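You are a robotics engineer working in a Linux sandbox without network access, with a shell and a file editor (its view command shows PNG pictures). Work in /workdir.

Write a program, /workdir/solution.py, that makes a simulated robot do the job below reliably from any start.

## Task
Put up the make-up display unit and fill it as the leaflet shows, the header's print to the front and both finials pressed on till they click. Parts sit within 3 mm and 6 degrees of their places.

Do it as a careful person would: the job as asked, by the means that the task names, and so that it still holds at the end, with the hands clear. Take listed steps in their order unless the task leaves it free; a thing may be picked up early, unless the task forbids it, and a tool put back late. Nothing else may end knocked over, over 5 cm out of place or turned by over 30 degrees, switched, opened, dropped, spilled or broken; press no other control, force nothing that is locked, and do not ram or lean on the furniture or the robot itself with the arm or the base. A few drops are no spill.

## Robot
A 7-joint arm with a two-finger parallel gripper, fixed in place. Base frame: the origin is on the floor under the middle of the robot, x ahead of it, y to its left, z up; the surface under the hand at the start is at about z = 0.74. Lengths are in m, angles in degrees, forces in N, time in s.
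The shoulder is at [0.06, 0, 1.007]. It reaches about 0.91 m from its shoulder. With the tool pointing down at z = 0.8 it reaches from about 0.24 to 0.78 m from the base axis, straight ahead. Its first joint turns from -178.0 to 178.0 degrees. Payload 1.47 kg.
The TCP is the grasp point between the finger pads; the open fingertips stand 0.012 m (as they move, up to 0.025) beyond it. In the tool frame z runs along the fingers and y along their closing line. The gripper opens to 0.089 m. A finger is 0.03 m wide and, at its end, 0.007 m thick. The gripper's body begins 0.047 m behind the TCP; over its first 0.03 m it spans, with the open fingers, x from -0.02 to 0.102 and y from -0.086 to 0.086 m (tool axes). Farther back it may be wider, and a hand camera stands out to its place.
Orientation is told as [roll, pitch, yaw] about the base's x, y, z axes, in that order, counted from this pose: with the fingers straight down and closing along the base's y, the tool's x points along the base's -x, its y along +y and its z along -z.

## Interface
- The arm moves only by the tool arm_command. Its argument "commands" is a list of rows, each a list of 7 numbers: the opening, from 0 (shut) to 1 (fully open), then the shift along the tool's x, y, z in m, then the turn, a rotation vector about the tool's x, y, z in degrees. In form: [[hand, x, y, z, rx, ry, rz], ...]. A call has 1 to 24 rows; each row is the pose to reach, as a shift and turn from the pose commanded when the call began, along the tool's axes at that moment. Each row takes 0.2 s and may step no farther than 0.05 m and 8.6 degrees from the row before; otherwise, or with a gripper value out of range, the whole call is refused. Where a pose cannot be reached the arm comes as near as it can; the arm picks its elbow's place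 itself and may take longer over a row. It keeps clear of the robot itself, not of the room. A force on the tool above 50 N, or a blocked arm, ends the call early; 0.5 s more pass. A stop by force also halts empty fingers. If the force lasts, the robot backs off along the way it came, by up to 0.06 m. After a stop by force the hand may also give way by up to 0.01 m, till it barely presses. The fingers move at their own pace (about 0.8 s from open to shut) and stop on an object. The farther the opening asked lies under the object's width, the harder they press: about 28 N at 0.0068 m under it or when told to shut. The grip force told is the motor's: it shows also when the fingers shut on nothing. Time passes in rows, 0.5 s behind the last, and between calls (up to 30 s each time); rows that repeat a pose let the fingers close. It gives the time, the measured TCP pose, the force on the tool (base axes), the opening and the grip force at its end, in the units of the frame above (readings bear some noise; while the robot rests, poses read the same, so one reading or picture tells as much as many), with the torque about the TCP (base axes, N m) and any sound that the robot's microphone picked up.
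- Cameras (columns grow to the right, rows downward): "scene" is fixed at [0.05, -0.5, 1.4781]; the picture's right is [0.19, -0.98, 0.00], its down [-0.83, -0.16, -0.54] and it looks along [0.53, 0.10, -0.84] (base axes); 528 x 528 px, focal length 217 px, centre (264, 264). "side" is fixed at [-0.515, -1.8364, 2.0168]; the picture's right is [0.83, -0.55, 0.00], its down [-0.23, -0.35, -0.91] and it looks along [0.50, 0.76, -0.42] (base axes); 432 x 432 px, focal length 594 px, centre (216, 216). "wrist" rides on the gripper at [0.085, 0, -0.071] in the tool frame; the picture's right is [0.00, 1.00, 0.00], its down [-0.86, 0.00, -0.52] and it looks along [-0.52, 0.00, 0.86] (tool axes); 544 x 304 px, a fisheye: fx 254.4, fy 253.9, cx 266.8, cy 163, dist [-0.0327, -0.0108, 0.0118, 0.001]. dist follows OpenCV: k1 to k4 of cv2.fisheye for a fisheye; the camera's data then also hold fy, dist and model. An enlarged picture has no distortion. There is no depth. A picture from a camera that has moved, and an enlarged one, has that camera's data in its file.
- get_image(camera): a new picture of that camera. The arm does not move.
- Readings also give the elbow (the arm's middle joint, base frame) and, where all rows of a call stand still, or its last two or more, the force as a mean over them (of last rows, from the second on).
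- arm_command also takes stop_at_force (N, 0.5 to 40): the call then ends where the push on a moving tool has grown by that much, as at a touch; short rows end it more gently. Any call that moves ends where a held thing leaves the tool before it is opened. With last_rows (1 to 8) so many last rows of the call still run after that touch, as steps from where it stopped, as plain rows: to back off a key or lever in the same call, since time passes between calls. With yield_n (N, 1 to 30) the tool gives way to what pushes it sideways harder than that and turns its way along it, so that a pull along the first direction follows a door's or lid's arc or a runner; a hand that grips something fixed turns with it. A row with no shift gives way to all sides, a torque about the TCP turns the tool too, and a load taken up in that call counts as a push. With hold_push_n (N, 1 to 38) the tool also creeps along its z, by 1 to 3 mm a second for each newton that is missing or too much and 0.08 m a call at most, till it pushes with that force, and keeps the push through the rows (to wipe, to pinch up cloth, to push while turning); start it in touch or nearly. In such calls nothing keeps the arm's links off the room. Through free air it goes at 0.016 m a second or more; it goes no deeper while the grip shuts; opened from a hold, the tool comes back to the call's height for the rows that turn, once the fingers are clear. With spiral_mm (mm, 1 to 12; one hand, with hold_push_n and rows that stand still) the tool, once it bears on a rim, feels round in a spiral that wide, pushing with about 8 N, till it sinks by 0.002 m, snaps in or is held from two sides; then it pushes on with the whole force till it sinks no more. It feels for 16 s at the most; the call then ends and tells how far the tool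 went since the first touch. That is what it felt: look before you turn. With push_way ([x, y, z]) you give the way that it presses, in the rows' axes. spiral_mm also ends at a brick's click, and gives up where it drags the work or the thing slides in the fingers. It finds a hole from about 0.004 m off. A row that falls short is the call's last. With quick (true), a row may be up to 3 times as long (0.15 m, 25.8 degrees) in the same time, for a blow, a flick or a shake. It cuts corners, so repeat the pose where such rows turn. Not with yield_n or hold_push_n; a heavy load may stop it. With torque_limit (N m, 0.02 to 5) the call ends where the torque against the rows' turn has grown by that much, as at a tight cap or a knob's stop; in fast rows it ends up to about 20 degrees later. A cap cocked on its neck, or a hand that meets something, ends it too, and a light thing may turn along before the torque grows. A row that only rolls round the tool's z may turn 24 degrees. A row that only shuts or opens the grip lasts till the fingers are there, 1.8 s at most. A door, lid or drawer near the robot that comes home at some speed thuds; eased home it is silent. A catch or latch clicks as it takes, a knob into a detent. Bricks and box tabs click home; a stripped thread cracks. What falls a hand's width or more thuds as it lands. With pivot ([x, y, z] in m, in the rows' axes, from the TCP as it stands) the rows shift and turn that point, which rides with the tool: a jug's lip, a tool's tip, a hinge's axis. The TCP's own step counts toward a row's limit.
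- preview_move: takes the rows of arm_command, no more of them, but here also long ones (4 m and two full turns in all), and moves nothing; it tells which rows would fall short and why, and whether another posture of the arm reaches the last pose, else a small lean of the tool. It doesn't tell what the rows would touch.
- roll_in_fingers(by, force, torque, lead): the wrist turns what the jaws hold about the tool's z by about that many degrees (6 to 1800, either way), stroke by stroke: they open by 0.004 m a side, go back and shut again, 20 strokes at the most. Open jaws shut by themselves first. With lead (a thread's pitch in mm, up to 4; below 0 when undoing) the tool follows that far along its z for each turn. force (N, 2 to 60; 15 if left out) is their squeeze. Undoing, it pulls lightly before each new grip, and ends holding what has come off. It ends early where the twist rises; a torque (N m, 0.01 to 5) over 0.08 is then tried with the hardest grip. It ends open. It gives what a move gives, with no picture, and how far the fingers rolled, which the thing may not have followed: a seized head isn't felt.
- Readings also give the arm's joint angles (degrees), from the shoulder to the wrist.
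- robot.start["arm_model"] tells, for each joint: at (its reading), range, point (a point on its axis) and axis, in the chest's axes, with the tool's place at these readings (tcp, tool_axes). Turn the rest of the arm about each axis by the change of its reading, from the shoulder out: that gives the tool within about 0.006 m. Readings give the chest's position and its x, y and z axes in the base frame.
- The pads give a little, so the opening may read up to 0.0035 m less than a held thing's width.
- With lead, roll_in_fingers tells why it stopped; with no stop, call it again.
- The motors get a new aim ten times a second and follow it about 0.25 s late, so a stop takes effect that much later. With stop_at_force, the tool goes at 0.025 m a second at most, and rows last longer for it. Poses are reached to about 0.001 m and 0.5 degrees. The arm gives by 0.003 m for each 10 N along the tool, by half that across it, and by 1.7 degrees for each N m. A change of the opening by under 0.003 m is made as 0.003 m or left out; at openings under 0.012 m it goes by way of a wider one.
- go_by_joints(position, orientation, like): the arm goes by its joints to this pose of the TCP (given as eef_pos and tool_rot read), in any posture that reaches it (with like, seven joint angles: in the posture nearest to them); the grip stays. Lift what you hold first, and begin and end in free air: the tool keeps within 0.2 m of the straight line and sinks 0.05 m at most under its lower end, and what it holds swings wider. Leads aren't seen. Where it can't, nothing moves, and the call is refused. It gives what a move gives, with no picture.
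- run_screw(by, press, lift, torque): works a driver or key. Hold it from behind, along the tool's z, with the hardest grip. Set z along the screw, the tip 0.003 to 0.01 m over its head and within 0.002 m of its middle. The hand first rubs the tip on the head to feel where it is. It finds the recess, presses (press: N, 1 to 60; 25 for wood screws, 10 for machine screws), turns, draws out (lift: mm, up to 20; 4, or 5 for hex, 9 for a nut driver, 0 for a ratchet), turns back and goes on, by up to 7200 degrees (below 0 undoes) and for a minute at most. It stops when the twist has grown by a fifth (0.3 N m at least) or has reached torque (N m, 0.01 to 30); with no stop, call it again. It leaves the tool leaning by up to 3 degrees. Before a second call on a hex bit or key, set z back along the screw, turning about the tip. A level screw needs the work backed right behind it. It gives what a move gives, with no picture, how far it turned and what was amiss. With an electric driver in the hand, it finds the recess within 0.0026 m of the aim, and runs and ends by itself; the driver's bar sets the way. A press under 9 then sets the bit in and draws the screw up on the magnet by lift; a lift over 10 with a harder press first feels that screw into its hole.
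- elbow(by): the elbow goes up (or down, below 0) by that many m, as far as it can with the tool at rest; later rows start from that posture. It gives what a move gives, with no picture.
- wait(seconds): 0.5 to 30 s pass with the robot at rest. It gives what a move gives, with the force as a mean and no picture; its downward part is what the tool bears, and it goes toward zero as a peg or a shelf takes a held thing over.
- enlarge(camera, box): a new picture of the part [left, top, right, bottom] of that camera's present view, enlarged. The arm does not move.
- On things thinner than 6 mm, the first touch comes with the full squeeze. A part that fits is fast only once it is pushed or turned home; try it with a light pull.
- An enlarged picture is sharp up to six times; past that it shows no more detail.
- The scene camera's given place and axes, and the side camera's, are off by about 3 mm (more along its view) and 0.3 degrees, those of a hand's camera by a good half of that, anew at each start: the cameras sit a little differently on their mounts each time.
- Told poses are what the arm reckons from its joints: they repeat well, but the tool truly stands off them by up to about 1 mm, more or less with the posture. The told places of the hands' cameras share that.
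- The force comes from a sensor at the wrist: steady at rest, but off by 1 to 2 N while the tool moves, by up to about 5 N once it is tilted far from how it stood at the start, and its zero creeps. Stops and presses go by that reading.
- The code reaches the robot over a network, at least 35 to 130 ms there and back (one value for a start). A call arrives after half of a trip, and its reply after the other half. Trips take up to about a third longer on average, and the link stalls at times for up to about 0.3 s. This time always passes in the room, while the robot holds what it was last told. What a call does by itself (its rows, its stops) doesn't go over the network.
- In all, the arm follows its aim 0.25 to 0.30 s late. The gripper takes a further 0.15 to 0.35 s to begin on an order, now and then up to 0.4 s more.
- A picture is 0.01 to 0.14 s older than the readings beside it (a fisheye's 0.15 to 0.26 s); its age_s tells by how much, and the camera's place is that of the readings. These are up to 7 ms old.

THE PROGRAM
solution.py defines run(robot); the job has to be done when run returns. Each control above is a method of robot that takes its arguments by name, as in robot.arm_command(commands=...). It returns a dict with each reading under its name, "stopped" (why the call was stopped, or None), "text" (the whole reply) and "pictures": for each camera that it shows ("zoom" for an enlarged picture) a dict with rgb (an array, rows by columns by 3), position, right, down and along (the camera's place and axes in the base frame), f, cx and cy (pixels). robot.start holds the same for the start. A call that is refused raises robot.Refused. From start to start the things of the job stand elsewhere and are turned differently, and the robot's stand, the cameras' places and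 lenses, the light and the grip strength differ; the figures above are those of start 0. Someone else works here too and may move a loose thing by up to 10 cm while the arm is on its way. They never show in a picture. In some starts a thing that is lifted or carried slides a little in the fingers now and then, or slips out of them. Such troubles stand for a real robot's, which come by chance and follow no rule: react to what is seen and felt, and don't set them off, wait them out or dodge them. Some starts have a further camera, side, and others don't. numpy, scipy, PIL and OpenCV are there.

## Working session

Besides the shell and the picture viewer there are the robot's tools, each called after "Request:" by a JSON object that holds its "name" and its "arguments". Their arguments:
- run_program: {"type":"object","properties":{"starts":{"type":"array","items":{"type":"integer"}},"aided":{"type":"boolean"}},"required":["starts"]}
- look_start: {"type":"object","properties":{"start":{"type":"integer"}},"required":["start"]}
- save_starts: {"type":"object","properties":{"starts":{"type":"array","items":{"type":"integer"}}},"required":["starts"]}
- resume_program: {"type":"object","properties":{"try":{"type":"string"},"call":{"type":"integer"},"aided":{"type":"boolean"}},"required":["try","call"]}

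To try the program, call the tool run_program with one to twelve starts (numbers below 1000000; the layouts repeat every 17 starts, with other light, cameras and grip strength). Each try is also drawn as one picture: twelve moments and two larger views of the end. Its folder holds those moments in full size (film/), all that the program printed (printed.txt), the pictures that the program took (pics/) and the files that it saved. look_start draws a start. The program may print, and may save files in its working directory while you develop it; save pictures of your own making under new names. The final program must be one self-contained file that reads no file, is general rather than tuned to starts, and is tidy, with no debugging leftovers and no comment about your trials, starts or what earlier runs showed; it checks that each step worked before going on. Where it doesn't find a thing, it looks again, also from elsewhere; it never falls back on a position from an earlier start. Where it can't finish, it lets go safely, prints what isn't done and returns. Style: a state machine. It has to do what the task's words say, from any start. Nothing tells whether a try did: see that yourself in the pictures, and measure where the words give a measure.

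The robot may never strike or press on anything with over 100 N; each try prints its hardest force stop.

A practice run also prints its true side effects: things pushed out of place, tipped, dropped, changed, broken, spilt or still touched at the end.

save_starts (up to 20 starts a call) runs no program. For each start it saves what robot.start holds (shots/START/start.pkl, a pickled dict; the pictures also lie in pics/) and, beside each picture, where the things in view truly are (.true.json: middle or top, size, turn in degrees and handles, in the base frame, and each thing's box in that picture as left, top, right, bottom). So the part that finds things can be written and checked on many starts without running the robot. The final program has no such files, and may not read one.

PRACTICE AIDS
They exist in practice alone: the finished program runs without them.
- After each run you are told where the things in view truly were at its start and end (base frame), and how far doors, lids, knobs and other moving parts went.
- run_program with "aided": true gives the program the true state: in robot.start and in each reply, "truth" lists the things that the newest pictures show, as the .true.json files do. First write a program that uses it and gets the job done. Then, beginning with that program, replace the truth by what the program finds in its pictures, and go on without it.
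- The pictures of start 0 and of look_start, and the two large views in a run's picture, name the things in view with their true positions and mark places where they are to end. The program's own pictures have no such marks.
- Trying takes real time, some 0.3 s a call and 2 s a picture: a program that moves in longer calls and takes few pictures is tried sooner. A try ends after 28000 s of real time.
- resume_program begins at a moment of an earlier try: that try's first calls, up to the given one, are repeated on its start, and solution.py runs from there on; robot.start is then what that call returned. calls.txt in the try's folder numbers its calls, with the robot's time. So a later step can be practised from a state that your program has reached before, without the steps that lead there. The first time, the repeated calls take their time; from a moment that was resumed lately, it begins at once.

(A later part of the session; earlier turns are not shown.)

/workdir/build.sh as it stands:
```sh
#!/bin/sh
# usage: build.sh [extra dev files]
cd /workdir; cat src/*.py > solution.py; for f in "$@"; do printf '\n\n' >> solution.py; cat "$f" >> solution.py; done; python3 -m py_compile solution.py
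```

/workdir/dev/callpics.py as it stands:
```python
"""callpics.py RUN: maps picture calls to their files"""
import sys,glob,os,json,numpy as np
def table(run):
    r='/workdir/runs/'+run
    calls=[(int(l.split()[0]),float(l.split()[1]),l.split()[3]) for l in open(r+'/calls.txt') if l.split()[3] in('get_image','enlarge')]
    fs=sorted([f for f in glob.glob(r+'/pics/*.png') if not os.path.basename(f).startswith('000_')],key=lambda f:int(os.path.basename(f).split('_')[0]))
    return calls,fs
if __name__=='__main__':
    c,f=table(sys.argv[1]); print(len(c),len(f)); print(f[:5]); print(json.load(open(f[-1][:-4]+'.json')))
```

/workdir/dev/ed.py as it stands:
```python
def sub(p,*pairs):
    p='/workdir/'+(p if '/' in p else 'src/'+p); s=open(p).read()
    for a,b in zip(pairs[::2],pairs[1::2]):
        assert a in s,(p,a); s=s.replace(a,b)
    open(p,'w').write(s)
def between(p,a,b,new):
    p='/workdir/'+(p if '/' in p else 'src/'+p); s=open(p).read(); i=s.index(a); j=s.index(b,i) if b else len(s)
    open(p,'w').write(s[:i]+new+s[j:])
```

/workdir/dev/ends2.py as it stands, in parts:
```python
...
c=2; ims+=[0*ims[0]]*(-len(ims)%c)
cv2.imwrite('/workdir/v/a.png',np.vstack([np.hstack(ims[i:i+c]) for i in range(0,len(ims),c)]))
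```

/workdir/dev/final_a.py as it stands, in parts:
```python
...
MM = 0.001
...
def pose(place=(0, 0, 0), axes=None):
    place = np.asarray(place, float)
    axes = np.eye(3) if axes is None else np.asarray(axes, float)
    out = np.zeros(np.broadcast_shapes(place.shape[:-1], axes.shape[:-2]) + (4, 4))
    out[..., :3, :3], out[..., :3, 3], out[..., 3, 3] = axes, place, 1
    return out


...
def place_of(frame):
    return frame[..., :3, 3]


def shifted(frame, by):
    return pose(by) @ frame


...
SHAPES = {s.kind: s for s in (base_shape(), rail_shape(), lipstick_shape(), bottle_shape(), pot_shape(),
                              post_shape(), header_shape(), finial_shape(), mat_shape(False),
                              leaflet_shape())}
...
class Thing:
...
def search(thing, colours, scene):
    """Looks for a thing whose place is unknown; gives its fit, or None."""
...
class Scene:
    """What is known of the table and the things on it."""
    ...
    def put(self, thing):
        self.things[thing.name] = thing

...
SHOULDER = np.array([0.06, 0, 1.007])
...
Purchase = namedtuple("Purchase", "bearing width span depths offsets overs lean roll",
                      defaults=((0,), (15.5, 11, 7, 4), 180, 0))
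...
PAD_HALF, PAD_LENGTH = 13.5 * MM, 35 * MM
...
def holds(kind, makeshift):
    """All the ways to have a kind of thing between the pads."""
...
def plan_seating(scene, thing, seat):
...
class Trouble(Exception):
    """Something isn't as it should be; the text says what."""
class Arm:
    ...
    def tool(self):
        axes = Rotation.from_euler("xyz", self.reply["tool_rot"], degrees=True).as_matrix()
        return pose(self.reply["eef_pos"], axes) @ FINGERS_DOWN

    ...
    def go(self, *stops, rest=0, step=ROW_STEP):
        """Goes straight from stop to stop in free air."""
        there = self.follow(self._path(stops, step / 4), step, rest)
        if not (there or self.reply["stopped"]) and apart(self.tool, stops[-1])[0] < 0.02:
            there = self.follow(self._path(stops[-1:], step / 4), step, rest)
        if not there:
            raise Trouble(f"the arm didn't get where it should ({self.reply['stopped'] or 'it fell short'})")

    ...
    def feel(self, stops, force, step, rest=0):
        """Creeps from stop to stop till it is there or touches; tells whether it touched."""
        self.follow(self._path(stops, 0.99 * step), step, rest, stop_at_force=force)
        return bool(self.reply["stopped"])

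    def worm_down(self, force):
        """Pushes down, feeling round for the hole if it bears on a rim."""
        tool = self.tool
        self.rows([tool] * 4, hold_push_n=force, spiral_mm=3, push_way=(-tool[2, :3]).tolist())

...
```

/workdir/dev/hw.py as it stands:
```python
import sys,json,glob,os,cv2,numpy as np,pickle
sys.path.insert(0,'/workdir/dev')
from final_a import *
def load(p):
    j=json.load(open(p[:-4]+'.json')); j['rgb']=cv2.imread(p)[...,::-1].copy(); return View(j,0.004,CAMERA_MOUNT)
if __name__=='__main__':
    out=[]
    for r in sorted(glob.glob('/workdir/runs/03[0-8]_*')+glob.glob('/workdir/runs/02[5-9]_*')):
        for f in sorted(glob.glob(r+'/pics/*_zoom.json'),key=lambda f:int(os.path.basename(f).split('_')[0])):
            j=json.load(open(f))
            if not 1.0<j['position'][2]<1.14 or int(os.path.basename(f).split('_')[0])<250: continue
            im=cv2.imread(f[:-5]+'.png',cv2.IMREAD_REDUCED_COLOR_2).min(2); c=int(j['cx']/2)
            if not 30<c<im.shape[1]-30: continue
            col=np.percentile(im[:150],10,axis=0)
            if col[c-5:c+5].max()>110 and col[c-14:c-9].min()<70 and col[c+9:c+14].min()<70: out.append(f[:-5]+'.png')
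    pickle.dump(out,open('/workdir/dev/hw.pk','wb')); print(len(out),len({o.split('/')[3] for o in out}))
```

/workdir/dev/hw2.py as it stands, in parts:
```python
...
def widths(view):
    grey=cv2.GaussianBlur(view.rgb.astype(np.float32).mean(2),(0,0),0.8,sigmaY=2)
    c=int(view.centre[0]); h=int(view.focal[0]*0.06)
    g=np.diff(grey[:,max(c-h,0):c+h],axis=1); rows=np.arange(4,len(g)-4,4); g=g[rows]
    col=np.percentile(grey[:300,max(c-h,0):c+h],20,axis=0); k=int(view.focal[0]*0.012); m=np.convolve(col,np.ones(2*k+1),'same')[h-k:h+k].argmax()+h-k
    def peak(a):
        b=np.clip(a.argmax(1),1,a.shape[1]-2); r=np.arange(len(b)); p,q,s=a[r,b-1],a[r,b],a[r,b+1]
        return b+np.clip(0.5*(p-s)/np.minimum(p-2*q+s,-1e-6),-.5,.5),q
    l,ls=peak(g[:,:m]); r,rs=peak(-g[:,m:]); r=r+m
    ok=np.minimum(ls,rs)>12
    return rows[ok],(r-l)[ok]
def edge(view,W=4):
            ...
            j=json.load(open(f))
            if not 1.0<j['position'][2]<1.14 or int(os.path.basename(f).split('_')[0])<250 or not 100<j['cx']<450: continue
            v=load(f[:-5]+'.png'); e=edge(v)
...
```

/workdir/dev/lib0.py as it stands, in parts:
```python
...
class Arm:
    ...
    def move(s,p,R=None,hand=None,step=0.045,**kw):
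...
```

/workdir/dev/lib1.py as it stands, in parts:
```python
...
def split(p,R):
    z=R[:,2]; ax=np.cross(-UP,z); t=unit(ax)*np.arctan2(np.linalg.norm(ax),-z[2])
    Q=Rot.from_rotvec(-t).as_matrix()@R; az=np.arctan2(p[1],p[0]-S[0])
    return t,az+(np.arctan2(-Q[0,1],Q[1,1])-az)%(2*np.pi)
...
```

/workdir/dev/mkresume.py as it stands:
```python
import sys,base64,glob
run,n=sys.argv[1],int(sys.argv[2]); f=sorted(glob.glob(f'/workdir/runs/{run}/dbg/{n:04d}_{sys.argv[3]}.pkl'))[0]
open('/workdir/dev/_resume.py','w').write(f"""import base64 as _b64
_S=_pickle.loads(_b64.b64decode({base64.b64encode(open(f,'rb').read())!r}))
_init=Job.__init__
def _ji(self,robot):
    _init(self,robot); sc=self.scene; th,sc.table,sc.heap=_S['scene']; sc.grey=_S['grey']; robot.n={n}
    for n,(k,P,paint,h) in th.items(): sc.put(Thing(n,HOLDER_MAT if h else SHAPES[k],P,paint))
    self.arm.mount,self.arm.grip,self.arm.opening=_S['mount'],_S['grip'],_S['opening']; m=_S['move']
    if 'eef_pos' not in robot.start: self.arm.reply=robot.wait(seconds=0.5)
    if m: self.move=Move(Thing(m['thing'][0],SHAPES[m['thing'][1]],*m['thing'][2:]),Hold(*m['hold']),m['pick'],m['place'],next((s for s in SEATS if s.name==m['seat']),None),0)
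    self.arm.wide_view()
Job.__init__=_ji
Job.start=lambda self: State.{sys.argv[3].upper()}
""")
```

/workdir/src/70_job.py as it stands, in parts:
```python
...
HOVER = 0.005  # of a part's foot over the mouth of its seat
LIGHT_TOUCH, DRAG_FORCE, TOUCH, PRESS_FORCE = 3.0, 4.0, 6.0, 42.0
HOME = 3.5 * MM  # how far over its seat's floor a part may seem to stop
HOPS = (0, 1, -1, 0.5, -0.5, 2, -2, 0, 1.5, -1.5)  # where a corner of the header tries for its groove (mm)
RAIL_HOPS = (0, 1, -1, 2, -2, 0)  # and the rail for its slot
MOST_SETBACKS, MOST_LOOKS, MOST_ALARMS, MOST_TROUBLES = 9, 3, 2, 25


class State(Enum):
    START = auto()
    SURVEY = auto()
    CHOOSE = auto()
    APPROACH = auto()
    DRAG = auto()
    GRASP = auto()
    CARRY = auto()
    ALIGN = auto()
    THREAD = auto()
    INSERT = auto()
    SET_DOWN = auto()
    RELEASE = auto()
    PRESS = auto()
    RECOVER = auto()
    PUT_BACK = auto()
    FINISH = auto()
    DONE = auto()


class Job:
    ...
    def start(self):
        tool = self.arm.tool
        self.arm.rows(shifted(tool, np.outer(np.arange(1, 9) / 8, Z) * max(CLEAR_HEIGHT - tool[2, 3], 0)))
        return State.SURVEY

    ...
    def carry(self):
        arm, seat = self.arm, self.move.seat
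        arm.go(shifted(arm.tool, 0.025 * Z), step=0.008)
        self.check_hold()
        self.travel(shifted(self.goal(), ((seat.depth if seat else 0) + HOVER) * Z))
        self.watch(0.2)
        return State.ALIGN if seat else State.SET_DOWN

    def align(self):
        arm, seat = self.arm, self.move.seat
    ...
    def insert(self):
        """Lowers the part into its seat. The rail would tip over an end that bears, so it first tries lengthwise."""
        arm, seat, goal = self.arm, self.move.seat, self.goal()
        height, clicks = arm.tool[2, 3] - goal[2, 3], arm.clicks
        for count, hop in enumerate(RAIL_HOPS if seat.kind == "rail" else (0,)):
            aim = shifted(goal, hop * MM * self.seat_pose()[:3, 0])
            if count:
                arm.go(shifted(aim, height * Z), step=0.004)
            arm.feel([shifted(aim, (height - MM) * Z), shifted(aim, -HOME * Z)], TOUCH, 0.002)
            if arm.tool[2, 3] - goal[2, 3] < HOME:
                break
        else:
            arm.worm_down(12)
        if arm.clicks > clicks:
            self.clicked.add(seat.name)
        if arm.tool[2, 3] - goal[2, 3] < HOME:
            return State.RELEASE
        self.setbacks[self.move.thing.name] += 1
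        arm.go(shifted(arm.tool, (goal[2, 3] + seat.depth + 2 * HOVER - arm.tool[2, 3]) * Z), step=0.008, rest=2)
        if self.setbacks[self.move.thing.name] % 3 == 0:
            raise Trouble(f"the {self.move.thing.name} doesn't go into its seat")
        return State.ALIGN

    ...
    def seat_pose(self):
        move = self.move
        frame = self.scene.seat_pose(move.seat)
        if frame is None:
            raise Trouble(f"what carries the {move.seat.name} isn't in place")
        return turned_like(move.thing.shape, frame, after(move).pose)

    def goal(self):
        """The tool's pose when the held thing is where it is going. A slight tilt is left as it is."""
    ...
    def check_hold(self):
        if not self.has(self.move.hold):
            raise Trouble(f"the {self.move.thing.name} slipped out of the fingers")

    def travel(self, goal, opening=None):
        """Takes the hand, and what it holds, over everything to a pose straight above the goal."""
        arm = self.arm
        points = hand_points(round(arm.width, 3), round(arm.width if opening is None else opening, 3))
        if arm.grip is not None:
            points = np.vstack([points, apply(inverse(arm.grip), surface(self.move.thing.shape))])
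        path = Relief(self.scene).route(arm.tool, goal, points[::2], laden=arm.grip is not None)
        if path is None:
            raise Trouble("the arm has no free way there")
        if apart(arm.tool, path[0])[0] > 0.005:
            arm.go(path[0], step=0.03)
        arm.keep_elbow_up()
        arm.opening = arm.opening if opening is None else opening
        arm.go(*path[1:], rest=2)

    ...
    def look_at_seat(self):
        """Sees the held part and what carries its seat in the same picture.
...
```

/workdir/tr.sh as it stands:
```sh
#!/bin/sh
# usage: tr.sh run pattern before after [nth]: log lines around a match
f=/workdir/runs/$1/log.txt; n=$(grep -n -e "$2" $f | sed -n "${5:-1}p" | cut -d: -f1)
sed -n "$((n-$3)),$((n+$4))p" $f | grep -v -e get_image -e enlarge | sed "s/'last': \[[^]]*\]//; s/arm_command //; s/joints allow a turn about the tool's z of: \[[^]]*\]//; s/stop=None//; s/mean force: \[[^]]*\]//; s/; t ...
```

```bash
cd /workdir/dev && sed -i 's/view.rgb.astype(np.float32).mean(2)/(255*(view.rgb.astype(np.float32)\/255)**float(os.environ.get("G",1))).mean(2)/; s/>12$/>7/' hw2.py && G=2.2 python3 hw2.py | cut -c1-110; cd ..; cat > solution.py <<'EOF'
import numpy as np, cv2
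def run(robot):
    print(robot.start.get('eef_pos'),robot.start.get('tool_rot'))
    p=robot.get_image(camera='wrist')['pictures']['wrist']; c=int(p['cx'])
    for h in (24,48):
        for y in (50,150):
            robot.enlarge(camera='wrist',box=[c-h,y-h,c+h,y+h])
    robot.enlarge(camera='wrist',box=[c-20,0,c+20,200])
    robot.enlarge(camera='wrist',box=[c-100,0,c+100,200])
EOF
awk 'NR>=400' runs/034_start216/calls.txt | awk '{printf "%s:%s:%s ", $1,$2,substr($4,1,2)}' | cut -c1-10; python3 - <<'EOF'
import sys; sys.path.insert(0,'/workdir/dev')
from callpics import table
from hw2 import *
c,f=table('034_start216')
for (n,t,k),p in zip(c,f):
    if k=='enlarge' and n>400:
        j=json.load(open(p[:-4]+'.json'))
        if 1.0<j['position'][2]<1.14 and 100<j['cx']<450:
            e=edge(load(p))
            if e: print(n,e)
EOF
```

```text
034_start211    323.9 4.8/-1.3/108 5.0/-1.2/111 5.0/-1.3/109
034_start212    321.9 2.3/15.1/107 2.1/15.0/108 -46.2/15.3/108
034_start213    323.9 2.6/-1.4/105 3.9/-0.5/107
034_start214    323.9 1.6/-15.7/73 1.8/-15.7/75
034_start215    323.5 6.3/2.1/76 6.1/1.6/74
034_start216    323.0 13.3/4.0/47 11.0/1.3/49
034_start217    323.9 5.2/-1.3/111 5.5/-1.1/111 5.4/-1.3/112
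035_start218    323.9 5.8/-0.5/109 5.8/-0.5/108
035_start219    323.6 8.4/0.8/91 6.8/-0.6/102
035_start220    323.7 11.0/1.6/51 8.7/-1.2/59
035_start221    323.7 7.9/-0.1/73 8.3/0.1/76 7.9/-0.2/78
035_start222    323.7 6.9/0.4/85 9.8/2.8/79
035_start223    323.5 9.9/3.1/64 7.6/0.5/62
035_start224    322.0 1.9/15.2/108 1.8/14.8/108 -48.0/14.9/107
036_start225    323.6 15.1/92.5/48 9.2/0.8/50
036_start226    323.9 9.1/-0.3/113 8.8/-0.6/109
036_start227    1120.1 1.9/15.5/87 3.2/16.2/88 -49.6/12.5/82 -73.1/-4.3/72
036_start5001   323.6 -23.5/15.2/104 -22.5/15.2/99 -23.7/15.0/104 -23.7/14.4/105 -22.6/15.1/99 -22.9/14.5/102 
036_start6123   322.0 5.4/17.4/97 3.2/15.0/102 -45.0/14.9/111
036_start7345   323.9 1.8/-1.1/109 3.0/-0.3/111
036_start8567   323.5 6.5/-0.2/81 6.7/-0.2/81
038_start5001   322.0 -0.9/15.7/106 -1.2/14.8/107 -48.6/14.3/109
400:571.3:
564 (np.float64(14.2), np.float64(3.3), 47)
567 (np.float64(12.4), np.float64(1.5), 50)
```

Request:
{"name": "resume_program", "arguments": {"try": "034_start216", "call": 562}}

```text
start 216: the program ran to its end; ended at 818 s after 7 calls; force stops 0; side effects: tester header is still touched; picture: runs/039_start216/film.png
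truly, at the start (base frame, m): tester unit base middle [0.482, -0.12, 0.763], turned -90.0 degrees; lipstick rail middle [0.359, 0.286, 0.764], turned 125.0 degrees; beige tester lipstick middle [0.391, 0.125, 0.785], turned 139.0 degrees; pink tester lipstick middle [0.549, 0.201, 0.785], turned -117.0 degrees; orange tester lipstick middle [0.551, 0.158, 0.785], turned -82.0 degrees; red tester lipstick middle [0.45, 0.212, 0.785], turned 124.0 degrees; purple tester lipstick middle [0.566, 0.288, 0.785], turned 138.0 degrees; brown tester lipstick middle [0.413, 0.172, 0.785], turned -63.0 degrees; pink shadow pot middle [0.38, -0.432, 0.76], turned -25.0 degrees; gold shadow pot middle [0.425, -0.309, 0.76], turned -93.0 degrees; teal shadow pot middle [0.477, -0.448, 0.76], turned -153.0 degrees; purple shadow pot middle [0.44, -0.518, 0.76], turned -106.0 degrees; light foundation bottle middle [0.315, -0.325, 0.754], turned 87.0 degrees; dark foundation bottle middle [0.527, -0.393, 0.792], turned -33.0 degrees; grooved post middle [0.515, -0.315, 0.818], turned -93.0 degrees; grooved post middle [0.505, -0.515, 0.818], turned -93.0 degrees
truly, at the end (base frame, m): tester unit base middle [0.482, -0.12, 0.763], turned -90.0 degrees; lipstick rail middle [0.479, -0.121, 0.769], turned -90.0 degrees; beige tester lipstick middle [0.479, -0.051, 0.798], turned 91.0 degrees; pink tester lipstick middle [0.479, -0.079, 0.798], turned 90.0 degrees; orange tester lipstick middle [0.479, -0.107, 0.798], turned -179.0 degrees; red tester lipstick middle [0.479, -0.134, 0.798], turned 90.0 degrees; purple tester lipstick middle [0.479, -0.163, 0.798], turned 1.0 degrees; brown tester lipstick middle [0.479, -0.191, 0.798], turned -180.0 degrees; pink shadow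 pot middle [0.418, -0.03, 0.766], turned 24.0 degrees; gold shadow pot middle [0.419, -0.091, 0.766], turned -62.0 degrees; teal shadow pot middle [0.419, -0.151, 0.766], turned -77.0 degrees; purple shadow pot middle [0.418, -0.211, 0.766], turned -136.0 degrees; light foundation bottle middle [0.479, -0.01, 0.797], turned 166.0 degrees; dark foundation bottle middle [0.478, -0.23, 0.797], turned -71.0 degrees; grooved post middle [0.551, -0.015, 0.823], turned -90.0 degrees; grooved post middle [0.55, -0.225, 0.823], turned -89.0 degrees
[0.5503, -0.1207, 1.0263] [-0.2, 0.1, 89.2]
```

Request:
{"name": "resume_program", "arguments": {"try": "036_start5001", "call": 367}}

```text
start 5001: the program ran to its end; ended at 553 s after 7 calls; force stops 0; side effects: tester header is still touched; picture: runs/040_start5001/film.png
truly, at the start (base frame, m): tester unit base middle [0.669, -0.029, 0.763], turned -90.0 degrees; lipstick rail middle [0.527, 0.272, 0.764], turned -145.0 degrees; beige tester lipstick middle [0.609, 0.402, 0.785], turned 71.0 degrees; pink tester lipstick middle [0.657, 0.328, 0.785], turned -141.0 degrees; orange tester lipstick middle [0.659, 0.17, 0.785], turned 6.0 degrees; red tester lipstick middle [0.458, 0.417, 0.749], turned -99.0 degrees; purple tester lipstick middle [0.686, 0.28, 0.785], turned 82.0 degrees; brown tester lipstick middle [0.696, 0.396, 0.785], turned 62.0 degrees; pink shadow pot middle [0.643, -0.295, 0.76], turned 9.0 degrees; gold shadow pot middle [0.519, -0.202, 0.76], turned 120.0 degrees; teal shadow pot middle [0.508, -0.392, 0.758], turned -90.0 degrees; purple shadow pot middle [0.567, -0.276, 0.76], turned -90.0 degrees; light foundation bottle middle [0.619, -0.353, 0.792], turned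 -35.0 degrees; dark foundation bottle middle [0.589, -0.223, 0.792], turned 116.0 degrees; grooved post middle [0.657, -0.21, 0.818], turned -90.0 degrees; grooved post middle [0.657, -0.41, 0.818], turned -90.0 degrees
truly, at the end (base frame, m): tester unit base middle [0.669, -0.029, 0.763], turned -90.0 degrees; lipstick rail middle [0.665, -0.029, 0.769], turned 90.0 degrees; beige tester lipstick middle [0.665, 0.041, 0.798], turned 0.0 degrees; pink tester lipstick middle [0.666, 0.012, 0.798], turned -90.0 degrees; orange tester lipstick middle [0.666, -0.016, 0.798], turned -180.0 degrees; red tester lipstick middle [0.665, -0.044, 0.798], turned -90.0 degrees; purple tester lipstick middle [0.666, -0.071, 0.798], turned 90.0 degrees; brown tester lipstick middle [0.666, -0.1, 0.798], turned 90.0 degrees; pink shadow pot middle [0.605, 0.061, 0.766], turned 121.0 degrees; gold shadow pot middle [0.605, 0.0, 0.766], turned 146.0 degrees; teal shadow pot middle [0.606, -0.06, 0.766], turned -91.0 degrees; purple shadow pot middle [0.607, -0.12, 0.766], turned -61.0 degrees; light foundation bottle middle [0.664, 0.081, 0.797], turned 70.0 degrees; dark foundation bottle middle [0.666, -0.14, 0.797], turned -141.0 degrees; grooved post middle [0.737, 0.076, 0.823], turned -90.0 degrees; grooved post middle [0.738, -0.134, 0.823], turned -90.0 degrees
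[0.7322, -0.0018, 1.0266] [-3.6, 14.8, 89.3]
```

```bash
cd /workdir && cp solution.py dev/zoomtest.py && cp dev/final_a.py solution.py && python3 - <<'EOF'
import sys; sys.path.insert(0,'/workdir/dev')
from hw2 import *
ims=[]
for r in sorted(glob.glob('/workdir/runs/039_*')+glob.glob('/workdir/runs/040_*')):
    for f in sorted(glob.glob(r+'/pics/*_zoom.png'),key=lambda f:int(os.path.basename(f).split('_')[0]))[-6:]:
        v=load(f); print(f[14:],v.rgb.shape,v.focal,v.centre,edge(v)); ims.append(cv2.resize(v.rgb,(210,210),interpolation=cv2.INTER_AREA))
cv2.imwrite('/workdir/v/a.png',np.vstack([np.hstack(ims[i:i+6]) for i in range(0,len(ims),6)]))
EOF
```

```text
039_start216/pics/612_zoom.png (544, 544, 3) [2029.4 2029.4] [ 278.3 1262.3] None
039_start216/pics/613_zoom.png (544, 544, 3) [2029.4 2029.4] [278.3 376.4] (np.float64(9.5), np.float64(-0.5), 130)
039_start216/pics/614_zoom.png (544, 544, 3) [1084.9 1084.9] [275.3 827.9] None
039_start216/pics/615_zoom.png (544, 544, 3) [1391.1 1391.1] [275.7 346.7] (np.float64(10.4), np.float64(0.1), 128)
039_start216/pics/616_zoom.png (544, 544, 3) [596.2 596.2] [273.5 455.6] (np.float64(13.5), np.float64(3.0), 61)
039_start216/pics/617_zoom.png (544, 544, 3) [538.5 538.5] [273.9 451.6] (np.float64(13.3), np.float64(2.8), 65)
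040_start5001/pics/410_zoom.png (544, 544, 3) [2029.4 2029.4] [ 278.3 1262.3] (np.float64(-21.9), np.float64(12.7), 115)
040_start5001/pics/411_zoom.png (544, 544, 3) [2029.4 2029.4] [278.3 376.4] (np.float64(-17.0), np.float64(17.2), 134)
040_start5001/pics/412_zoom.png (544, 544, 3) [1084.9 1084.9] [275.3 827.9] (np.float64(-15.9), np.float64(16.6), 122)
040_start5001/pics/413_zoom.png (544, 544, 3) [1391.1 1391.1] [275.7 346.7] (np.float64(-17.3), np.float64(16.0), 119)
040_start5001/pics/414_zoom.png (544, 544, 3) [596.2 596.2] [273.5 455.6] (np.float64(-16.3), np.float64(16.4), 118)
040_start5001/pics/415_zoom.png (544, 544, 3) [538.5 538.5] [273.9 451.6] (np.float64(-15.6), np.float64(17.2), 124)
```

View /workdir/v/a.png

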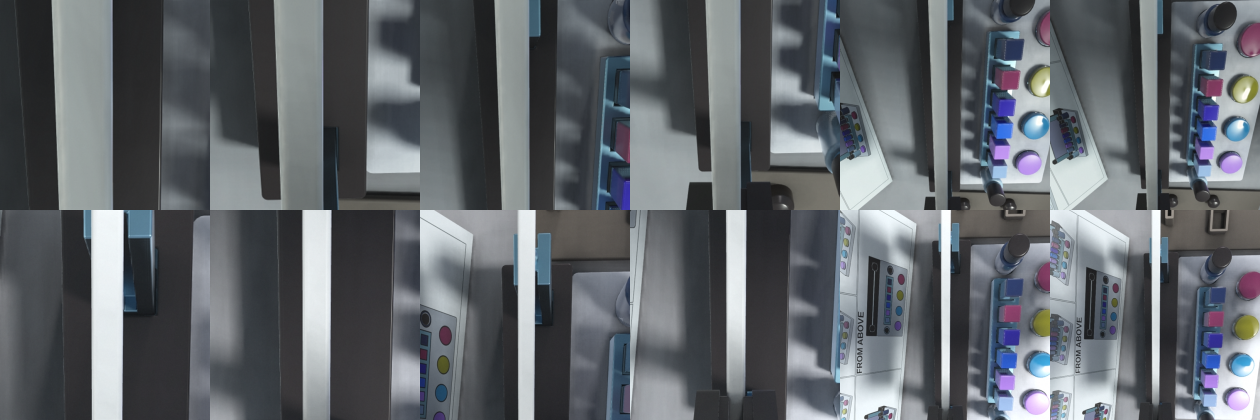

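```bash
cd /workdir && python3 - <<'EOF'
import glob,re,numpy as np
for f in sorted(glob.glob('runs/0[1-3]*/log.txt')):
    st=''
    for l in open(f):
        if l.startswith('=='): st=l.strip()
        m=re.search(r'held foot shift \[(.*?)\] turn \[(.*?)\] (.*)',l)
        if m:
            s=np.array(m[1].split(),float); t=np.array(m[2].split(),float)
            if (np.linalg.norm(s)>4 or np.linalg.norm(t)>4) and int(f[5:8])>=17: print(f[5:18],st[3:50].ljust(46),s.round(0),t.round(0),m[3][6:20])
EOF
sed -n 1,75p src/55_plan.py; grep -n "PURCHASES = " -B12 -A12 src/*.py | cut -d- -f3- | cut -c1-130
```

```text
019_start2/lo align after #50 rail                           [ 0. -0.  6.] [-0. -0. -0.] 0.89/0.84/114
019_start2/lo align after #485 purple pot                    [-1. -0.  5.] [-0. -0. -0.] 0.85/0.87/36
019_start4/lo align after #605 right post                    [-0.  0. -6.] [-0. -0.  0.] 0.85/0.81/81
019_start5/lo align after #267 orange lipstick               [-6.  0.  3.] [-0. -2.  0.] 0.46/0.31/32
019_start5/lo put_back after #272 orange lipstick            [ 9. -0. -4.] [ 0.  2. -0.] 0.85/0.82/34
019_start6/lo align after #249 light bottle                  [ 6. -1.  7.] [ 0. 10. -0.] 0.52/0.40/50
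019_start6/lo align after #249 light bottle                  [-6. -0.  7.] [ 0.  5. -0.] 0.37/0.33/54
020_start10/l align after #160 brown lipstick                [-1.  0.  6.] [-0.  0.  0.] 0.87/0.88/36 o
021_start22/l align after #477 right finial                  [ 1.  0. -4.] [  0. -25.   0.] 0.61/0.59/30 o
022_start15/l set_down after #265 dark bottle                [2. 0. 4.] [-0.  2. -0.] 0.75/0.72/53 o
022_start19/l align after #379 left post                     [-0.  0.  5.] [-0.  0.  0.] 0.83/0.81/105 
022_start23/l align after #304 purple pot                    [0. 0. 5.] [-0.  0.  0.] 0.85/0.87/38 o
023_start17/l put_back after #95 orange lipstick             [-1. -2. 20.] [ 1. -4. -0.] 0.71/0.65/48 o
023_start17/l align after #508 pink pot                      [-0.  0.  4.] [ 0. -2.  0.] 0.80/0.82/37 o
023_start27/l set_down after #516 dark bottle                [-0.  1.  5.] [-0. -4.  1.] 0.88/0.89/74 o
023_start31/l put_back after #296 light bottle               [-1.  4. 17.] [-2.  0.  0.] 0.74/0.74/64 o
023_start36/l put_back after #546 left post                  [-1.  1. 12.] [-0.  0.  0.] 0.89/0.88/110 
023_start36/l align after #591 right post                    [-3.  1. 15.] [-0.  0. -0.] 0.84/0.78/123 
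023_start40/l set_down after #473 dark bottle                [-3. -0.  3.] [ 0. -3. -0.] 0.76/0.71/52 o
024_start40/l align after #935 right post                    [-3.  1.  5.] [-1. -2.  0.] 0.71/0.72/59 o
027_start27/l align after #293 header                        [1. 0. 5.] [-0. -0. -0.] 0.95/0.94/69 o
029_start41/l set_down after #615 dark bottle                [ 0. -0.  4.] [ 1. -4. -0.] 0.76/0.72/64 o
029_start43/l set_down after #306 rail                       [-1.  1. -5.] [1. 0. 0.] 0.57/0.49/26 o
029_start43/l put_back after #311 rail                       [-1. -1.  6.] [-1. -1. -1.] 0.74/0.73/19 o
031_start111/ set_down after #656 right post                 [-5. -0.  5.] [ 0. -3. -0.] 0.92/0.94/78 o
031_start111/ align after #673 right post                    [-3. -0.  5.] [0. 1. 0.] 0.87/0.86/103 
031_start113/ align after #864 dark bottle                   [ 7. -0.  4.] [ 0.  7. -0.] 0.81/0.81/51 o


# ------------------------------------------------------------ planning grasps

# A way to take a kind of thing (mm): the bearing of the closing line and the width along it, the heights
# between which the pads bear, how far under the top the fingertips may end, shifts to the side, how far the
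# fingers reach past the line that they bear on, their most lean, and the roll after which all this holds.
Purchase = namedtuple("Purchase", "bearing width span depths offsets overs lean roll",
                      defaults=((0,), (15.5, 11, 7, 4), 180, 0))
PURCHASES = {
    "rail": [Purchase(90, 35, (0, 31), (13, 18), (0, -15, 15, -30, 30), (15.5,), 30)],
    "lipstick": [Purchase(0, 19, (35, 73), (14, 24, 32, 40)), Purchase(0, 18.5, (1, 33), (50, 62, 72))],
    "bottle": [Purchase(0, 22.6, (60, 86), (16, 25, 33)), Purchase(0, 29, (3, 53), (55, 65, 75))],
    "pot": [Purchase(0, 37, (1, 24), (10, 12, 18, 25, 30))],
    "post": [Purchase(90, 18, (0, 134), (24, 36, 55)), Purchase(0, 22, (0, 134), (24, 36, 55))],
    "header": [Purchase(b, 4, (0, 99), (22, 32), (0, -20, 20, -40, 40), (15.5,), 30) for b in (90, 270)],
    "finial": [Purchase(0, 24.7, (0.5, 14.3), (15, 17.5, 23.5, 28))],
}
# Less sure ones, for things that have fallen awkwardly.
MAKESHIFTS = {
    "rail": [Purchase(b, width, (0, 31), (13, 18), (0, -30, 30, -55, 55, -75, 75), (15.5,), lean, roll)
             for b, width, lean, roll in ((90, 35, 180, 0), (90, 32, 90, 90), (270, 32, 90, 90))],
    "lipstick": [Purchase(0, 19, (35, 73), (14, 24, 40), (-6, 6), (4,)),
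                 Purchase(0, 18.5, (1, 33), (62, 72), (-6, 6), (4,)),
                 *(Purchase(b, 74, (1, 18), (7, 14), lean=30, roll=90) for b in (90, 270))],
    "pot": [Purchase(0, 37, (1, 24), (6,)), *(Purchase(b, 25, (3, 34), (14, 24), lean=0, roll=90) for b in (90, 270))],
    "post": [Purchase(b, width, (0, 134), (24, 55, 90, 120), (-6, 0, 6), (4,)) for b, width in ((90, 18), (0, 22))],
    "finial": [Purchase(0, 24.7, (0.5, 14.3), (11,)),
               *(Purchase(b, 20.5, (5, 20), (12, 17), lean=0, roll=90) for b in (90, 270))],
}
PAD_HALF, PAD_LENGTH = 13.5 * MM, 35 * MM
SLACK_OPENING = 9 * MM  # how much wider than the thing the fingers open
LOOK_HEIGHT = 0.045
STEADY_LEAN = 30  # a part goes into its seat only if the fingers lean on it no more than this
ROOMY, FAIR = 8.0, 2.0  # marks of moves
OPEN_ROOM = [(14, -3), (30, -25), (50, -50)]  # around a thing that lies in the open: to the side and underneath

Hold = namedtuple("Hold", "grip width lean cost")  # grip: the tool's pose in the thing's axes
Move = namedtuple("Move", "thing hold pick place seat mark")  # without a seat the thing is only set down


def opening_for(hold):
    return max(hold.width + SLACK_OPENING, 15 * MM)


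def hand_around(hold):
    return hand_points(opening_for(hold), hold.width)


@lru_cache(maxsize=None)
def holds(kind, makeshift):
    """All the ways to have a kind of thing between the pads."""
    shape, found = SHAPES[kind], []
    for way in PURCHASES[kind] + MAKESHIFTS.get(kind, []) * makeshift:
        hand, tip = surface(hand_shape(way.width * MM)), fingertip(way.width * MM)
        needed = np.where(hand[:, 2] < tip - PAD_LENGTH - 5 * MM, 5 * MM, -MM)
        rolled = pose(shape.middle) @ turn(way.roll * X)
        half = apply(inverse(rolled), shape.corners)[:, 2].max()
        top = rolled @ pose(half * Z) @ turn((way.bearing - 90) * Z) @ FINGERS_DOWN
        leans = range(-way.lean, way.lean + 1, 15)
        for lean, over, depth, offset in product(leans, way.overs, way.depths, way.offsets):
            cos, sin = np.abs(heading(lean)[:2])
            fingertips = np.array([offset + np.copysign(1, lean) * (over - 15.5 * cos), 0, depth - 15.5 * sin]) * MM
            grip = top @ pose(fingertips) @ turn(lean * Y) @ pose(-tip * Z)
            axis = apply(top, np.outer(2 * half - np.arange(*way.span) * MM, Z) + offset * MM * X)
            x, _, z = apply(inverse(grip), axis).T
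            contact = axis[(np.abs(x) < PAD_HALF) & (z < tip) & (z > tip - PAD_LENGTH)]
            sure = len(contact) >= 7 and abs(lean) <= 150 and (lean or over == 15.5)
            if (sure or makeshift and len(contact) >= 4) and (shape.distance(apply(grip, hand)) > needed).all():
                lever = np.linalg.norm((contact.mean(0) - shape.middle) * [1, 1, sin])
                cost = 12 / min(len(contact), 24) + lever / (0.01 if offset else 0.02) + (not sure) * (15.5 - over) / 5
                found.append(Hold(grip, way.width * MM, round(angle_between(grip[:3, 2], -Z)), cost))
    return found




# ------------------------------------------------------------ planning grasps

# A way to take a kind of thing (mm): the bearing of the closing line and the width along it, the heights
# between which the pads bear, how far under the top the fingertips may end, shifts to the side, how far the
# fingers reach past the line that they bear on, their most lean, and the roll after which all this holds.
Purchase = namedtuple("Purchase", "bearing width span depths offsets overs lean roll",
                      defaults=((0,), (15.5, 11, 7, 4), 180, 0))
src/55_plan.py:10:PURCHASES = {
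    "rail": [Purchase(90, 35, (0, 31), (13, 18), (0, -15, 15, -30, 30), (15.5,), 30)],
    "lipstick": [Purchase(0, 19, (35, 73), (14, 24, 32, 40)), Purchase(0, 18.5, (1, 33), (50, 62, 72))],
    "bottle": [Purchase(0, 22.6, (60, 86), (16, 25, 33)), Purchase(0, 29, (3, 53), (55, 65, 75))],
    "pot": [Purchase(0, 37, (1, 24), (10, 12, 18, 25, 30))],
    "post": [Purchase(90, 18, (0, 134), (24, 36, 55)), Purchase(0, 22, (0, 134), (24, 36, 55))],
    "header": [Purchase(b, 4, (0, 99), (22, 32), (0, -20, 20, -40, 40), (15.5,), 30) for b in (90, 270)],
    "finial": [Purchase(0, 24.7, (0.5, 14.3), (15, 17.5, 23.5, 28))],
}
# Less sure ones, for things that have fallen awkwardly.
MAKESHIFTS = {
    "rail": [Purchase(b, width, (0, 31), (13, 18), (0, -30, 30, -55, 55, -75, 75), (15.5,), lean, roll)
             for b, width, lean, roll in ((90, 35, 180, 0), (90, 32, 90, 90), (270, 32, 90, 90))],
```

```bash
cd /workdir && cat > /tmp/e.py <<'EOF'
import sys; sys.path.insert(0,'/workdir/dev')
from ed import sub
sub('55_plan.py','Purchase(b, 4, (0, 99), (22, 32),','Purchase(b, 4, (0, 99), (38,),')
sub('70_job.py',
'''RAIL_HOPS = (0, 1, -1, 2, -2, 0)  # and the rail for its slot
''','''RAIL_HOPS = (0, 1, -1, 2, -2, 0)  # and the rail for its slot
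BESIDE_GROOVE = 5.8 * MM  # from the middle of a post's groove to the middle of its wall
''',
'''    ALIGN = auto()
''','''    GAUGE = auto()
    ALIGN = auto()
''',
'''        return State.ALIGN if seat else State.SET_DOWN

''','''        if not seat:
            return State.SET_DOWN
        return State.GAUGE if seat.kind == "header" else State.ALIGN

    def gauge(self):
        """Rests the header on the posts to feel how far it has slid in the fingers: the camera sees it edge on."""
        arm, across = self.arm, self.seat_pose()[:3, 1]
        self.look_at_seat()
        aside = np.copysign(BESIDE_GROOVE, across @ (SHOULDER - place_of(arm.tool))) * across
        resting = shifted(self.goal(), self.move.seat.depth * Z + aside)
        arm.go(shifted(resting, (arm.tool[2, 3] - resting[2, 3]) * Z), step=0.012)
        if not arm.feel([shifted(resting, -2 * HOME * Z)], LIGHT_TOUCH, 0.0015):
            raise Trouble("the header didn't meet the posts")
        self.note_slide(resting)
        arm.go(shifted(arm.tool, 2 * HOVER * Z), step=0.004, rest=2)
        return State.ALIGN

''',
'''            arm.worm_down(12)
''','''            arm.worm_down(12)
        if seat.kind == "header" and arm.tool[2, 3] - goal[2, 3] < seat.depth / 3:  # only its floor stops it so deep
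            self.note_slide(goal)
            return State.RELEASE
''',
'''    def travel(self, goal, opening=None):
''','''    def note_slide(self, tool):
        """The upright thing in the fingers bears where it should with the tool at that pose."""
        self.check_hold()
        slid = self.arm.tool[2, 3] - tool[2, 3]
        if abs(slid) > 2 * MM:
            self.arm.grip = shifted(self.arm.grip, slid * Z)

    def travel(self, goal, opening=None):
''')
EOF
cp -r src dev/src_a && python3 /tmp/e.py && ./build.sh && cp solution.py dev/cand.py && cp dev/final_a.py solution.py && cat > dev/hplan.py <<'EOF'
import sys,glob,pickle,re,importlib
sys.path.insert(0,'/workdir/dev')
mods=[importlib.import_module(m) for m in ('final_a','cand')]
done=set()
for f in sorted(glob.glob('/workdir/runs/0[23]*/log.txt'))[::-1]:
    lay=int(re.search(r'start(\d+)',f)[1])%17
    m=re.search(r'== approach after #(\d+) header',open(f).read())
    if not m or lay in done: continue
    try: S=pickle.load(open(f[:-7]+f'dbg/{int(m[1]):04d}_approach.pkl','rb')); th,table,heap=S['scene']
    except Exception as e: continue
    done.add(lay); out=[]
    for M in mods:
        sc=M.Scene(); sc.table,sc.heap=table,heap
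        for n,(k,P,paint,h) in th.items(): sc.put(M.Thing(n,M.HOLDER_MAT if h else M.SHAPES[k],P,paint))
        mv=M.plan_seating(sc,sc.things['header'],next(s for s in M.SEATS if s.kind=='header'))
        out.append(mv and f'mark {mv.mark:5.1f} lean {mv.hold.lean:2d} grip {(mv.hold.grip[:3,3]*1000).round(0)}')
    print(lay,f[14:27],*out,sep=' | ')
print(len(done))
EOF
python3 dev/hplan.py
```

```text
3 | 038_start5001 | mark   5.6 lean 15 grip [-26.   0.  96.] | None
12 | 031_start114/ | mark  12.4 lean  0 grip [ 0.  0. 93.] | None
11 | 031_start113/ | mark  12.3 lean  0 grip [ 0.  0. 93.] | None
10 | 031_start112/ | mark   7.8 lean 15 grip [-6.  0. 96.] | None
9 | 031_start111/ | mark  12.1 lean  0 grip [ 0.  0. 93.] | None
8 | 031_start110/ | mark   5.9 lean 15 grip [-26.   0.  96.] | None
7 | 031_start109/ | mark  12.0 lean  0 grip [ 0.  0. 93.] | None
6 | 030_start108/ | mark   8.6 lean 15 grip [-6.  0. 96.] | None
5 | 030_start107/ | mark  12.2 lean  0 grip [ 0.  0. 93.] | None
4 | 030_start106/ | mark  12.8 lean  0 grip [ 0.  0. 93.] | None
2 | 030_start104/ | mark   9.7 lean  0 grip [-20.   0.  93.] | None
1 | 030_start103/ | mark   9.5 lean  0 grip [-20.   0.  93.] | None
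0 | 030_start102/ | mark   8.4 lean 15 grip [-6.  0. 96.] | None
13 | 029_start47/l | mark  12.3 lean  0 grip [ 0.  0. 93.] | None
15 | 023_start32/l | mark  12.1 lean  0 grip [ 0.  0. 93.] | None
14 | 023_start31/l | mark  11.7 lean  0 grip [ 0.  0. 93.] | None
16 | 021_start16/l | mark   9.7 lean  0 grip [-20.   0.  93.] | None
17
```

```bash
cd /workdir && cat > /tmp/e.py <<'EOF'
import sys; sys.path.insert(0,'/workdir/dev')
from ed import sub
sub('55_plan.py','(38,),','(39,),',
'''        needed = np.where(hand[:, 2] < tip - PAD_LENGTH - 5 * MM, 5 * MM, -MM)
''','''        needed = np.where(hand[:, 2] < tip - PAD_LENGTH - 5.1 * MM, min(5, way.width / 3) * MM, -MM)
''')
EOF
python3 /tmp/e.py && ./build.sh && cp solution.py dev/cand.py && cp dev/final_a.py solution.py && python3 dev/hplan.py && cd dev && python3 -c "
import final_a as a, cand as b
for k in a.PURCHASES: print(k,[(len(a.holds(k,m)),len(b.holds(k,m))) for m in (False,True)])"
```

```text
3 | 038_start5001 | mark   5.6 lean 15 grip [-26.   0.  96.] | mark   5.7 lean 15 grip [-26.   0.  89.]
12 | 031_start114/ | mark  12.4 lean  0 grip [ 0.  0. 93.] | mark  12.4 lean  0 grip [ 0.  0. 86.]
11 | 031_start113/ | mark  12.3 lean  0 grip [ 0.  0. 93.] | mark  12.3 lean  0 grip [ 0.  0. 86.]
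10 | 031_start112/ | mark   7.8 lean 15 grip [-6.  0. 96.] | mark   7.9 lean 15 grip [-6.  0. 89.]
9 | 031_start111/ | mark  12.1 lean  0 grip [ 0.  0. 93.] | mark  12.1 lean  0 grip [ 0.  0. 86.]
8 | 031_start110/ | mark   5.9 lean 15 grip [-26.   0.  96.] | mark   5.9 lean 15 grip [-26.   0.  89.]
7 | 031_start109/ | mark  12.0 lean  0 grip [ 0.  0. 93.] | mark  12.0 lean  0 grip [ 0.  0. 86.]
6 | 030_start108/ | mark   8.6 lean 15 grip [-6.  0. 96.] | mark   8.7 lean 15 grip [-6.  0. 89.]
5 | 030_start107/ | mark  12.2 lean  0 grip [ 0.  0. 93.] | mark  12.2 lean  0 grip [ 0.  0. 86.]
4 | 030_start106/ | mark  12.8 lean  0 grip [ 0.  0. 93.] | mark  12.8 lean  0 grip [ 0.  0. 86.]
2 | 030_start104/ | mark   9.7 lean  0 grip [-20.   0.  93.] | mark   9.7 lean  0 grip [-20.   0.  86.]
1 | 030_start103/ | mark   9.5 lean  0 grip [-20.   0.  93.] | mark   9.5 lean  0 grip [-20.   0.  86.]
0 | 030_start102/ | mark   8.4 lean 15 grip [-6.  0. 96.] | mark   9.6 lean  0 grip [-20.   0.  86.]
13 | 029_start47/l | mark  12.3 lean  0 grip [ 0.  0. 93.] | mark  12.3 lean  0 grip [ 0.  0. 86.]
15 | 023_start32/l | mark  12.1 lean  0 grip [ 0.  0. 93.] | mark  12.1 lean  0 grip [ 0.  0. 86.]
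14 | 023_start31/l | mark  11.7 lean  0 grip [ 0.  0. 93.] | mark  11.8 lean  0 grip [ 0.  0. 86.]
16 | 021_start16/l | mark   9.7 lean  0 grip [-20.   0.  93.] | mark   9.7 lean  0 grip [-20.   0.  86.]
17
rail [(40, 40), (427, 427)]
lipstick [(385, 385), (708, 708)]
bottle [(318, 318), (424, 424)]
pot [(255, 255), (458, 458)]
post [(331, 331), (786, 786)]
header [(98, 46), (98, 46)]
finial [(180, 180), (342, 342)]
```

```bash
cd /workdir && sed -i 's/PAD_LENGTH - 5.1 \* MM/PAD_LENGTH - 5 * MM/' src/55_plan.py && ./build.sh && cp solution.py dev/cand.py && (cd dev && python3 -c "
import final_a as a, cand as b
for k in a.PURCHASES: print(k,[(len(a.holds(k,m)),len(b.holds(k,m))) for m in (False,True)])") && python3 dev/mkresume.py 038_start5001 379 align && sed -i 's/State.ALIGN$/State.GAUGE/' dev/_resume.py && ./build.sh dev/rec.py dev/trace.py dev/_resume.py
```

```text
rail [(40, 40), (427, 427)]
lipstick [(385, 385), (708, 708)]
bottle [(318, 318), (424, 424)]
pot [(255, 255), (458, 458)]
post [(331, 331), (786, 786)]
header [(98, 46), (98, 46)]
finial [(180, 180), (342, 342)]
```

Request:
{"name": "resume_program", "arguments": {"try": "036_start5001", "call": 367}}

```text
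start 5001: the program ran to its end; ended at 698 s after 122 calls; force stops 0; side effects: none; picture: runs/041_start5001/film.png
truly, at the start (base frame, m): tester unit base middle [0.669, -0.029, 0.763], turned -90.0 degrees; lipstick rail middle [0.527, 0.272, 0.764], turned -145.0 degrees; beige tester lipstick middle [0.609, 0.402, 0.785], turned 71.0 degrees; pink tester lipstick middle [0.657, 0.328, 0.785], turned -141.0 degrees; orange tester lipstick middle [0.659, 0.17, 0.785], turned 6.0 degrees; red tester lipstick middle [0.458, 0.417, 0.749], turned -99.0 degrees; purple tester lipstick middle [0.686, 0.28, 0.785], turned 82.0 degrees; brown tester lipstick middle [0.696, 0.396, 0.785], turned 62.0 degrees; pink shadow pot middle [0.643, -0.295, 0.76], turned 9.0 degrees; gold shadow pot middle [0.519, -0.202, 0.76], turned 120.0 degrees; teal shadow pot middle [0.508, -0.392, 0.758], turned -90.0 degrees; purple shadow pot middle [0.567, -0.276, 0.76], turned -90.0 degrees; light foundation bottle middle [0.619, -0.353, 0.792], turned -35.0 degrees; dark foundation bottle middle [0.589, -0.223, 0.792], turned 116.0 degrees; grooved post middle [0.657, -0.21, 0.818], turned -90.0 degrees; grooved post middle [0.657, -0.41, 0.818], turned -90.0 degrees
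truly, at the end (base frame, m): tester unit base middle [0.669, -0.029, 0.763], turned -90.0 degrees; lipstick rail middle [0.665, -0.029, 0.769], turned 90.0 degrees; beige tester lipstick middle [0.665, 0.041, 0.798], turned 0.0 degrees; pink tester lipstick middle [0.666, 0.012, 0.798], turned -90.0 degrees; orange tester lipstick middle [0.666, -0.016, 0.798], turned -180.0 degrees; red tester lipstick middle [0.665, -0.044, 0.798], turned -90.0 degrees; purple tester lipstick middle [0.666, -0.071, 0.798], turned 90.0 degrees; brown tester lipstick middle [0.666, -0.1, 0.798], turned 90.0 degrees; pink shadow pot middle [0.605, 0.061, 0.766], turned 121.0 degrees; gold shadow pot middle [0.605, 0.0, 0.766], turned 146.0 degrees; teal shadow pot middle [0.606, -0.06, 0.766], turned -91.0 degrees; purple shadow pot middle [0.607, -0.12, 0.766], turned -61.0 degrees; light foundation bottle middle [0.664, 0.081, 0.797], turned 70.0 degrees; dark foundation bottle middle [0.666, -0.14, 0.797], turned -141.0 degrees; grooved post middle [0.737, 0.076, 0.823], turned -90.0 degrees; grooved post middle [0.738, -0.134, 0.823], turned -90.0 degrees
The display unit is up and filled.
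```

```bash
cd /workdir && cp dev/final_a.py solution.py && R=$(ls -t runs | head -1) && echo $R && W=170 ./tr.sh $R "== gauge" 0 32
```

```text
041_start5001
== gauge after #380 header
   held foot shift [-0.15  0.03  0.72] turn [ 0.07 -0.11  0.22] share 0.73/0.73/48 ok=True
#382 {'n': 1, } -> t553.5 p[0.7276, -0.0025, 1.0268] r[-2.7, 14.9, 89.9] F[-0.4, -0.4, -1.0] w0.004 q[16, 46, -23, 45, 2, 89, 89]
#383 {'stop_at_force': 3.0, 'n': 24, } -> t557.6 p[0.7302, -0.0033, 1.0045] r[-1.5, 15.2, 90.2] F[-0.4, -0.5, 0.4] w0.004 q[16, 47, -23, 46, 2, 87, 89] stop=stopped in ro
#384 {'n': 5, } -> t559.2 p[0.7294, -0.0033, 1.0141] r[-1.4, 14.6, 90.2] F[-0.2, -0.5, -1.0] w0.004 q[15, 48, -23, 43, 2, 90, 89]
== align after #384 header
   held foot shift [ 0.1   0.   -0.41] turn [-0.01  0.08  0.09] share 0.93/0.93/52 ok=True
#386 {'n': 1, } -> t560.2 p[0.7325, -0.0031, 1.0146] r[-2.7, 14.9, 90.3] F[0.0, -0.5, -0.7] w0.004 q[15, 46, -23, 46, 2, 87, 89]
#387 {'stop_at_force': 6.0, 'n': 4, } -> t561.7 p[0.7334, -0.0031, 1.0094] r[-2.3, 14.6, 90.0] F[-0.3, -0.3, -0.9] w0.004 q[15, 47, -23, 45, 2, 87, 89]
   held foot shift [ 0.06 -0.   -0.32] turn [-0.01  0.05 -0.  ] share 0.94/0.94/52 ok=True
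== thread after #388 header
#389 {'n': 3, } -> t562.9 p[0.7327, -0.0085, 1.0154] r[-2.3, 11.0, 90.3] F[-0.3, -0.6, -0.8] w0.004 q[12, 47, -22, 44, 5, 88, 87]
#390 {'stop_at_force': 3.0, 'n': 11, } -> t565.7 p[0.7334, -0.0081, 1.0042] r[-1.9, 11.1, 90.4] F[-0.4, -0.6, -0.9] w0.004 q[13, 47, -22, 46, 4, 87, 87]
#391 {'n': 2, } -> t566.7 p[0.7342, -0.0127, 1.0029] r[-1.9, 11.1, 90.4] F[-0.4, -0.6, -0.9] w0.004 q[12, 47, -22, 46, 4, 87, 87]
#392 {'stop_at_force': 3.0, 'n': 10, } -> t569.3 p[0.7352, -0.0045, 0.996] r[-1.2, 14.6, 90.4] F[-0.4, -0.7, -1.0] w0.004 q[14, 49, -23, 44, 2, 88, 89]
== insert after #392 header
#393 {'stop_at_force': 6.0, 'n': 24, } -> t574.7 p[0.7376, -0.003, 0.95] r[-0.2, 15.1, 90.6] F[-0.3, -0.8, -0.8] w0.004 q[16, 49, -23, 51, 2, 82, 90]
#394 {'stop_at_force': 6.0, 'n': 24, } -> t580.0 p[0.7384, -0.0022, 0.9027] r[0.3, 15.0, 90.7] F[-0.7, -0.1, 1.2] w0.004 q[16, 51, -22, 57, 2, 76, 90]
#395 {'stop_at_force': 6.0, 'n': 2, } -> t581.0 p[0.7379, -0.0026, 0.9026] r[0.0, 15.1, 90.7] F[-0.6, -0.1, 5.5] w0.004 q[17, 50, -22, 58, 2, 75, 91]
== release after #395 header
#396 {'n': 1, } -> t583.1 p[0.7377, -0.0027, 0.9026] r[0.1, 15.1, 90.7] F[-0.3, -0.7, -0.6] w0.0148 q[17, 50, -22, 58, 2, 75, 91]
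#397 {'n': 5, } -> t584.7 p[0.7376, -0.0035, 0.9282] r[0.1, 14.6, 90.7] F[-0.3, -0.8, -0.6] w0.0148 q[16, 50, -22, 54, 2, 79, 90]
   locate header [737.3 -30.1 786.1] tilt 0.0 yaw -89.6 moved [-0.8 -1.1 -0.5] share 0.93/0.93/99
== choose after #398 header
   plan left finial -> left finial mark 11.4 lean 0 w 0.0247 grip [ 0.  0. 28.] q7 6/7 cpu 0.9
== approach after #398 left finial
#399 {'n': 1, } -> t586.6 p[0.7373, -0.0037, 0.9335] r[0.1, 14.6, 90.7] F[-0.4, -1.0, -0.7] w0.0148 q[16, 50, -22, 53, 2, 80, 90]
#400 elbow {'by': 0.2} -> t587.5 p[0.7374, -0.0035, 0.9333] r[0.1, 14.7, 90.7] F[-0.3, -0.9, -0.7] w0.0148 q[16, 50, -22, 53, 2, 80, 90]  | out of reach, approached as fa
#401 {'n': 15, } -> t591.1 p[0.5712, 0.1548, 0.8699] r[0.1, 0.0, -169.0] F[-0.3, -0.9, -0.4] w0.034 q[17, 18, 0, 110, 0, 52, 6]
```

```bash
cd /workdir && ./build.sh dev/rec.py dev/trace.py && echo built
```

```text
built
```

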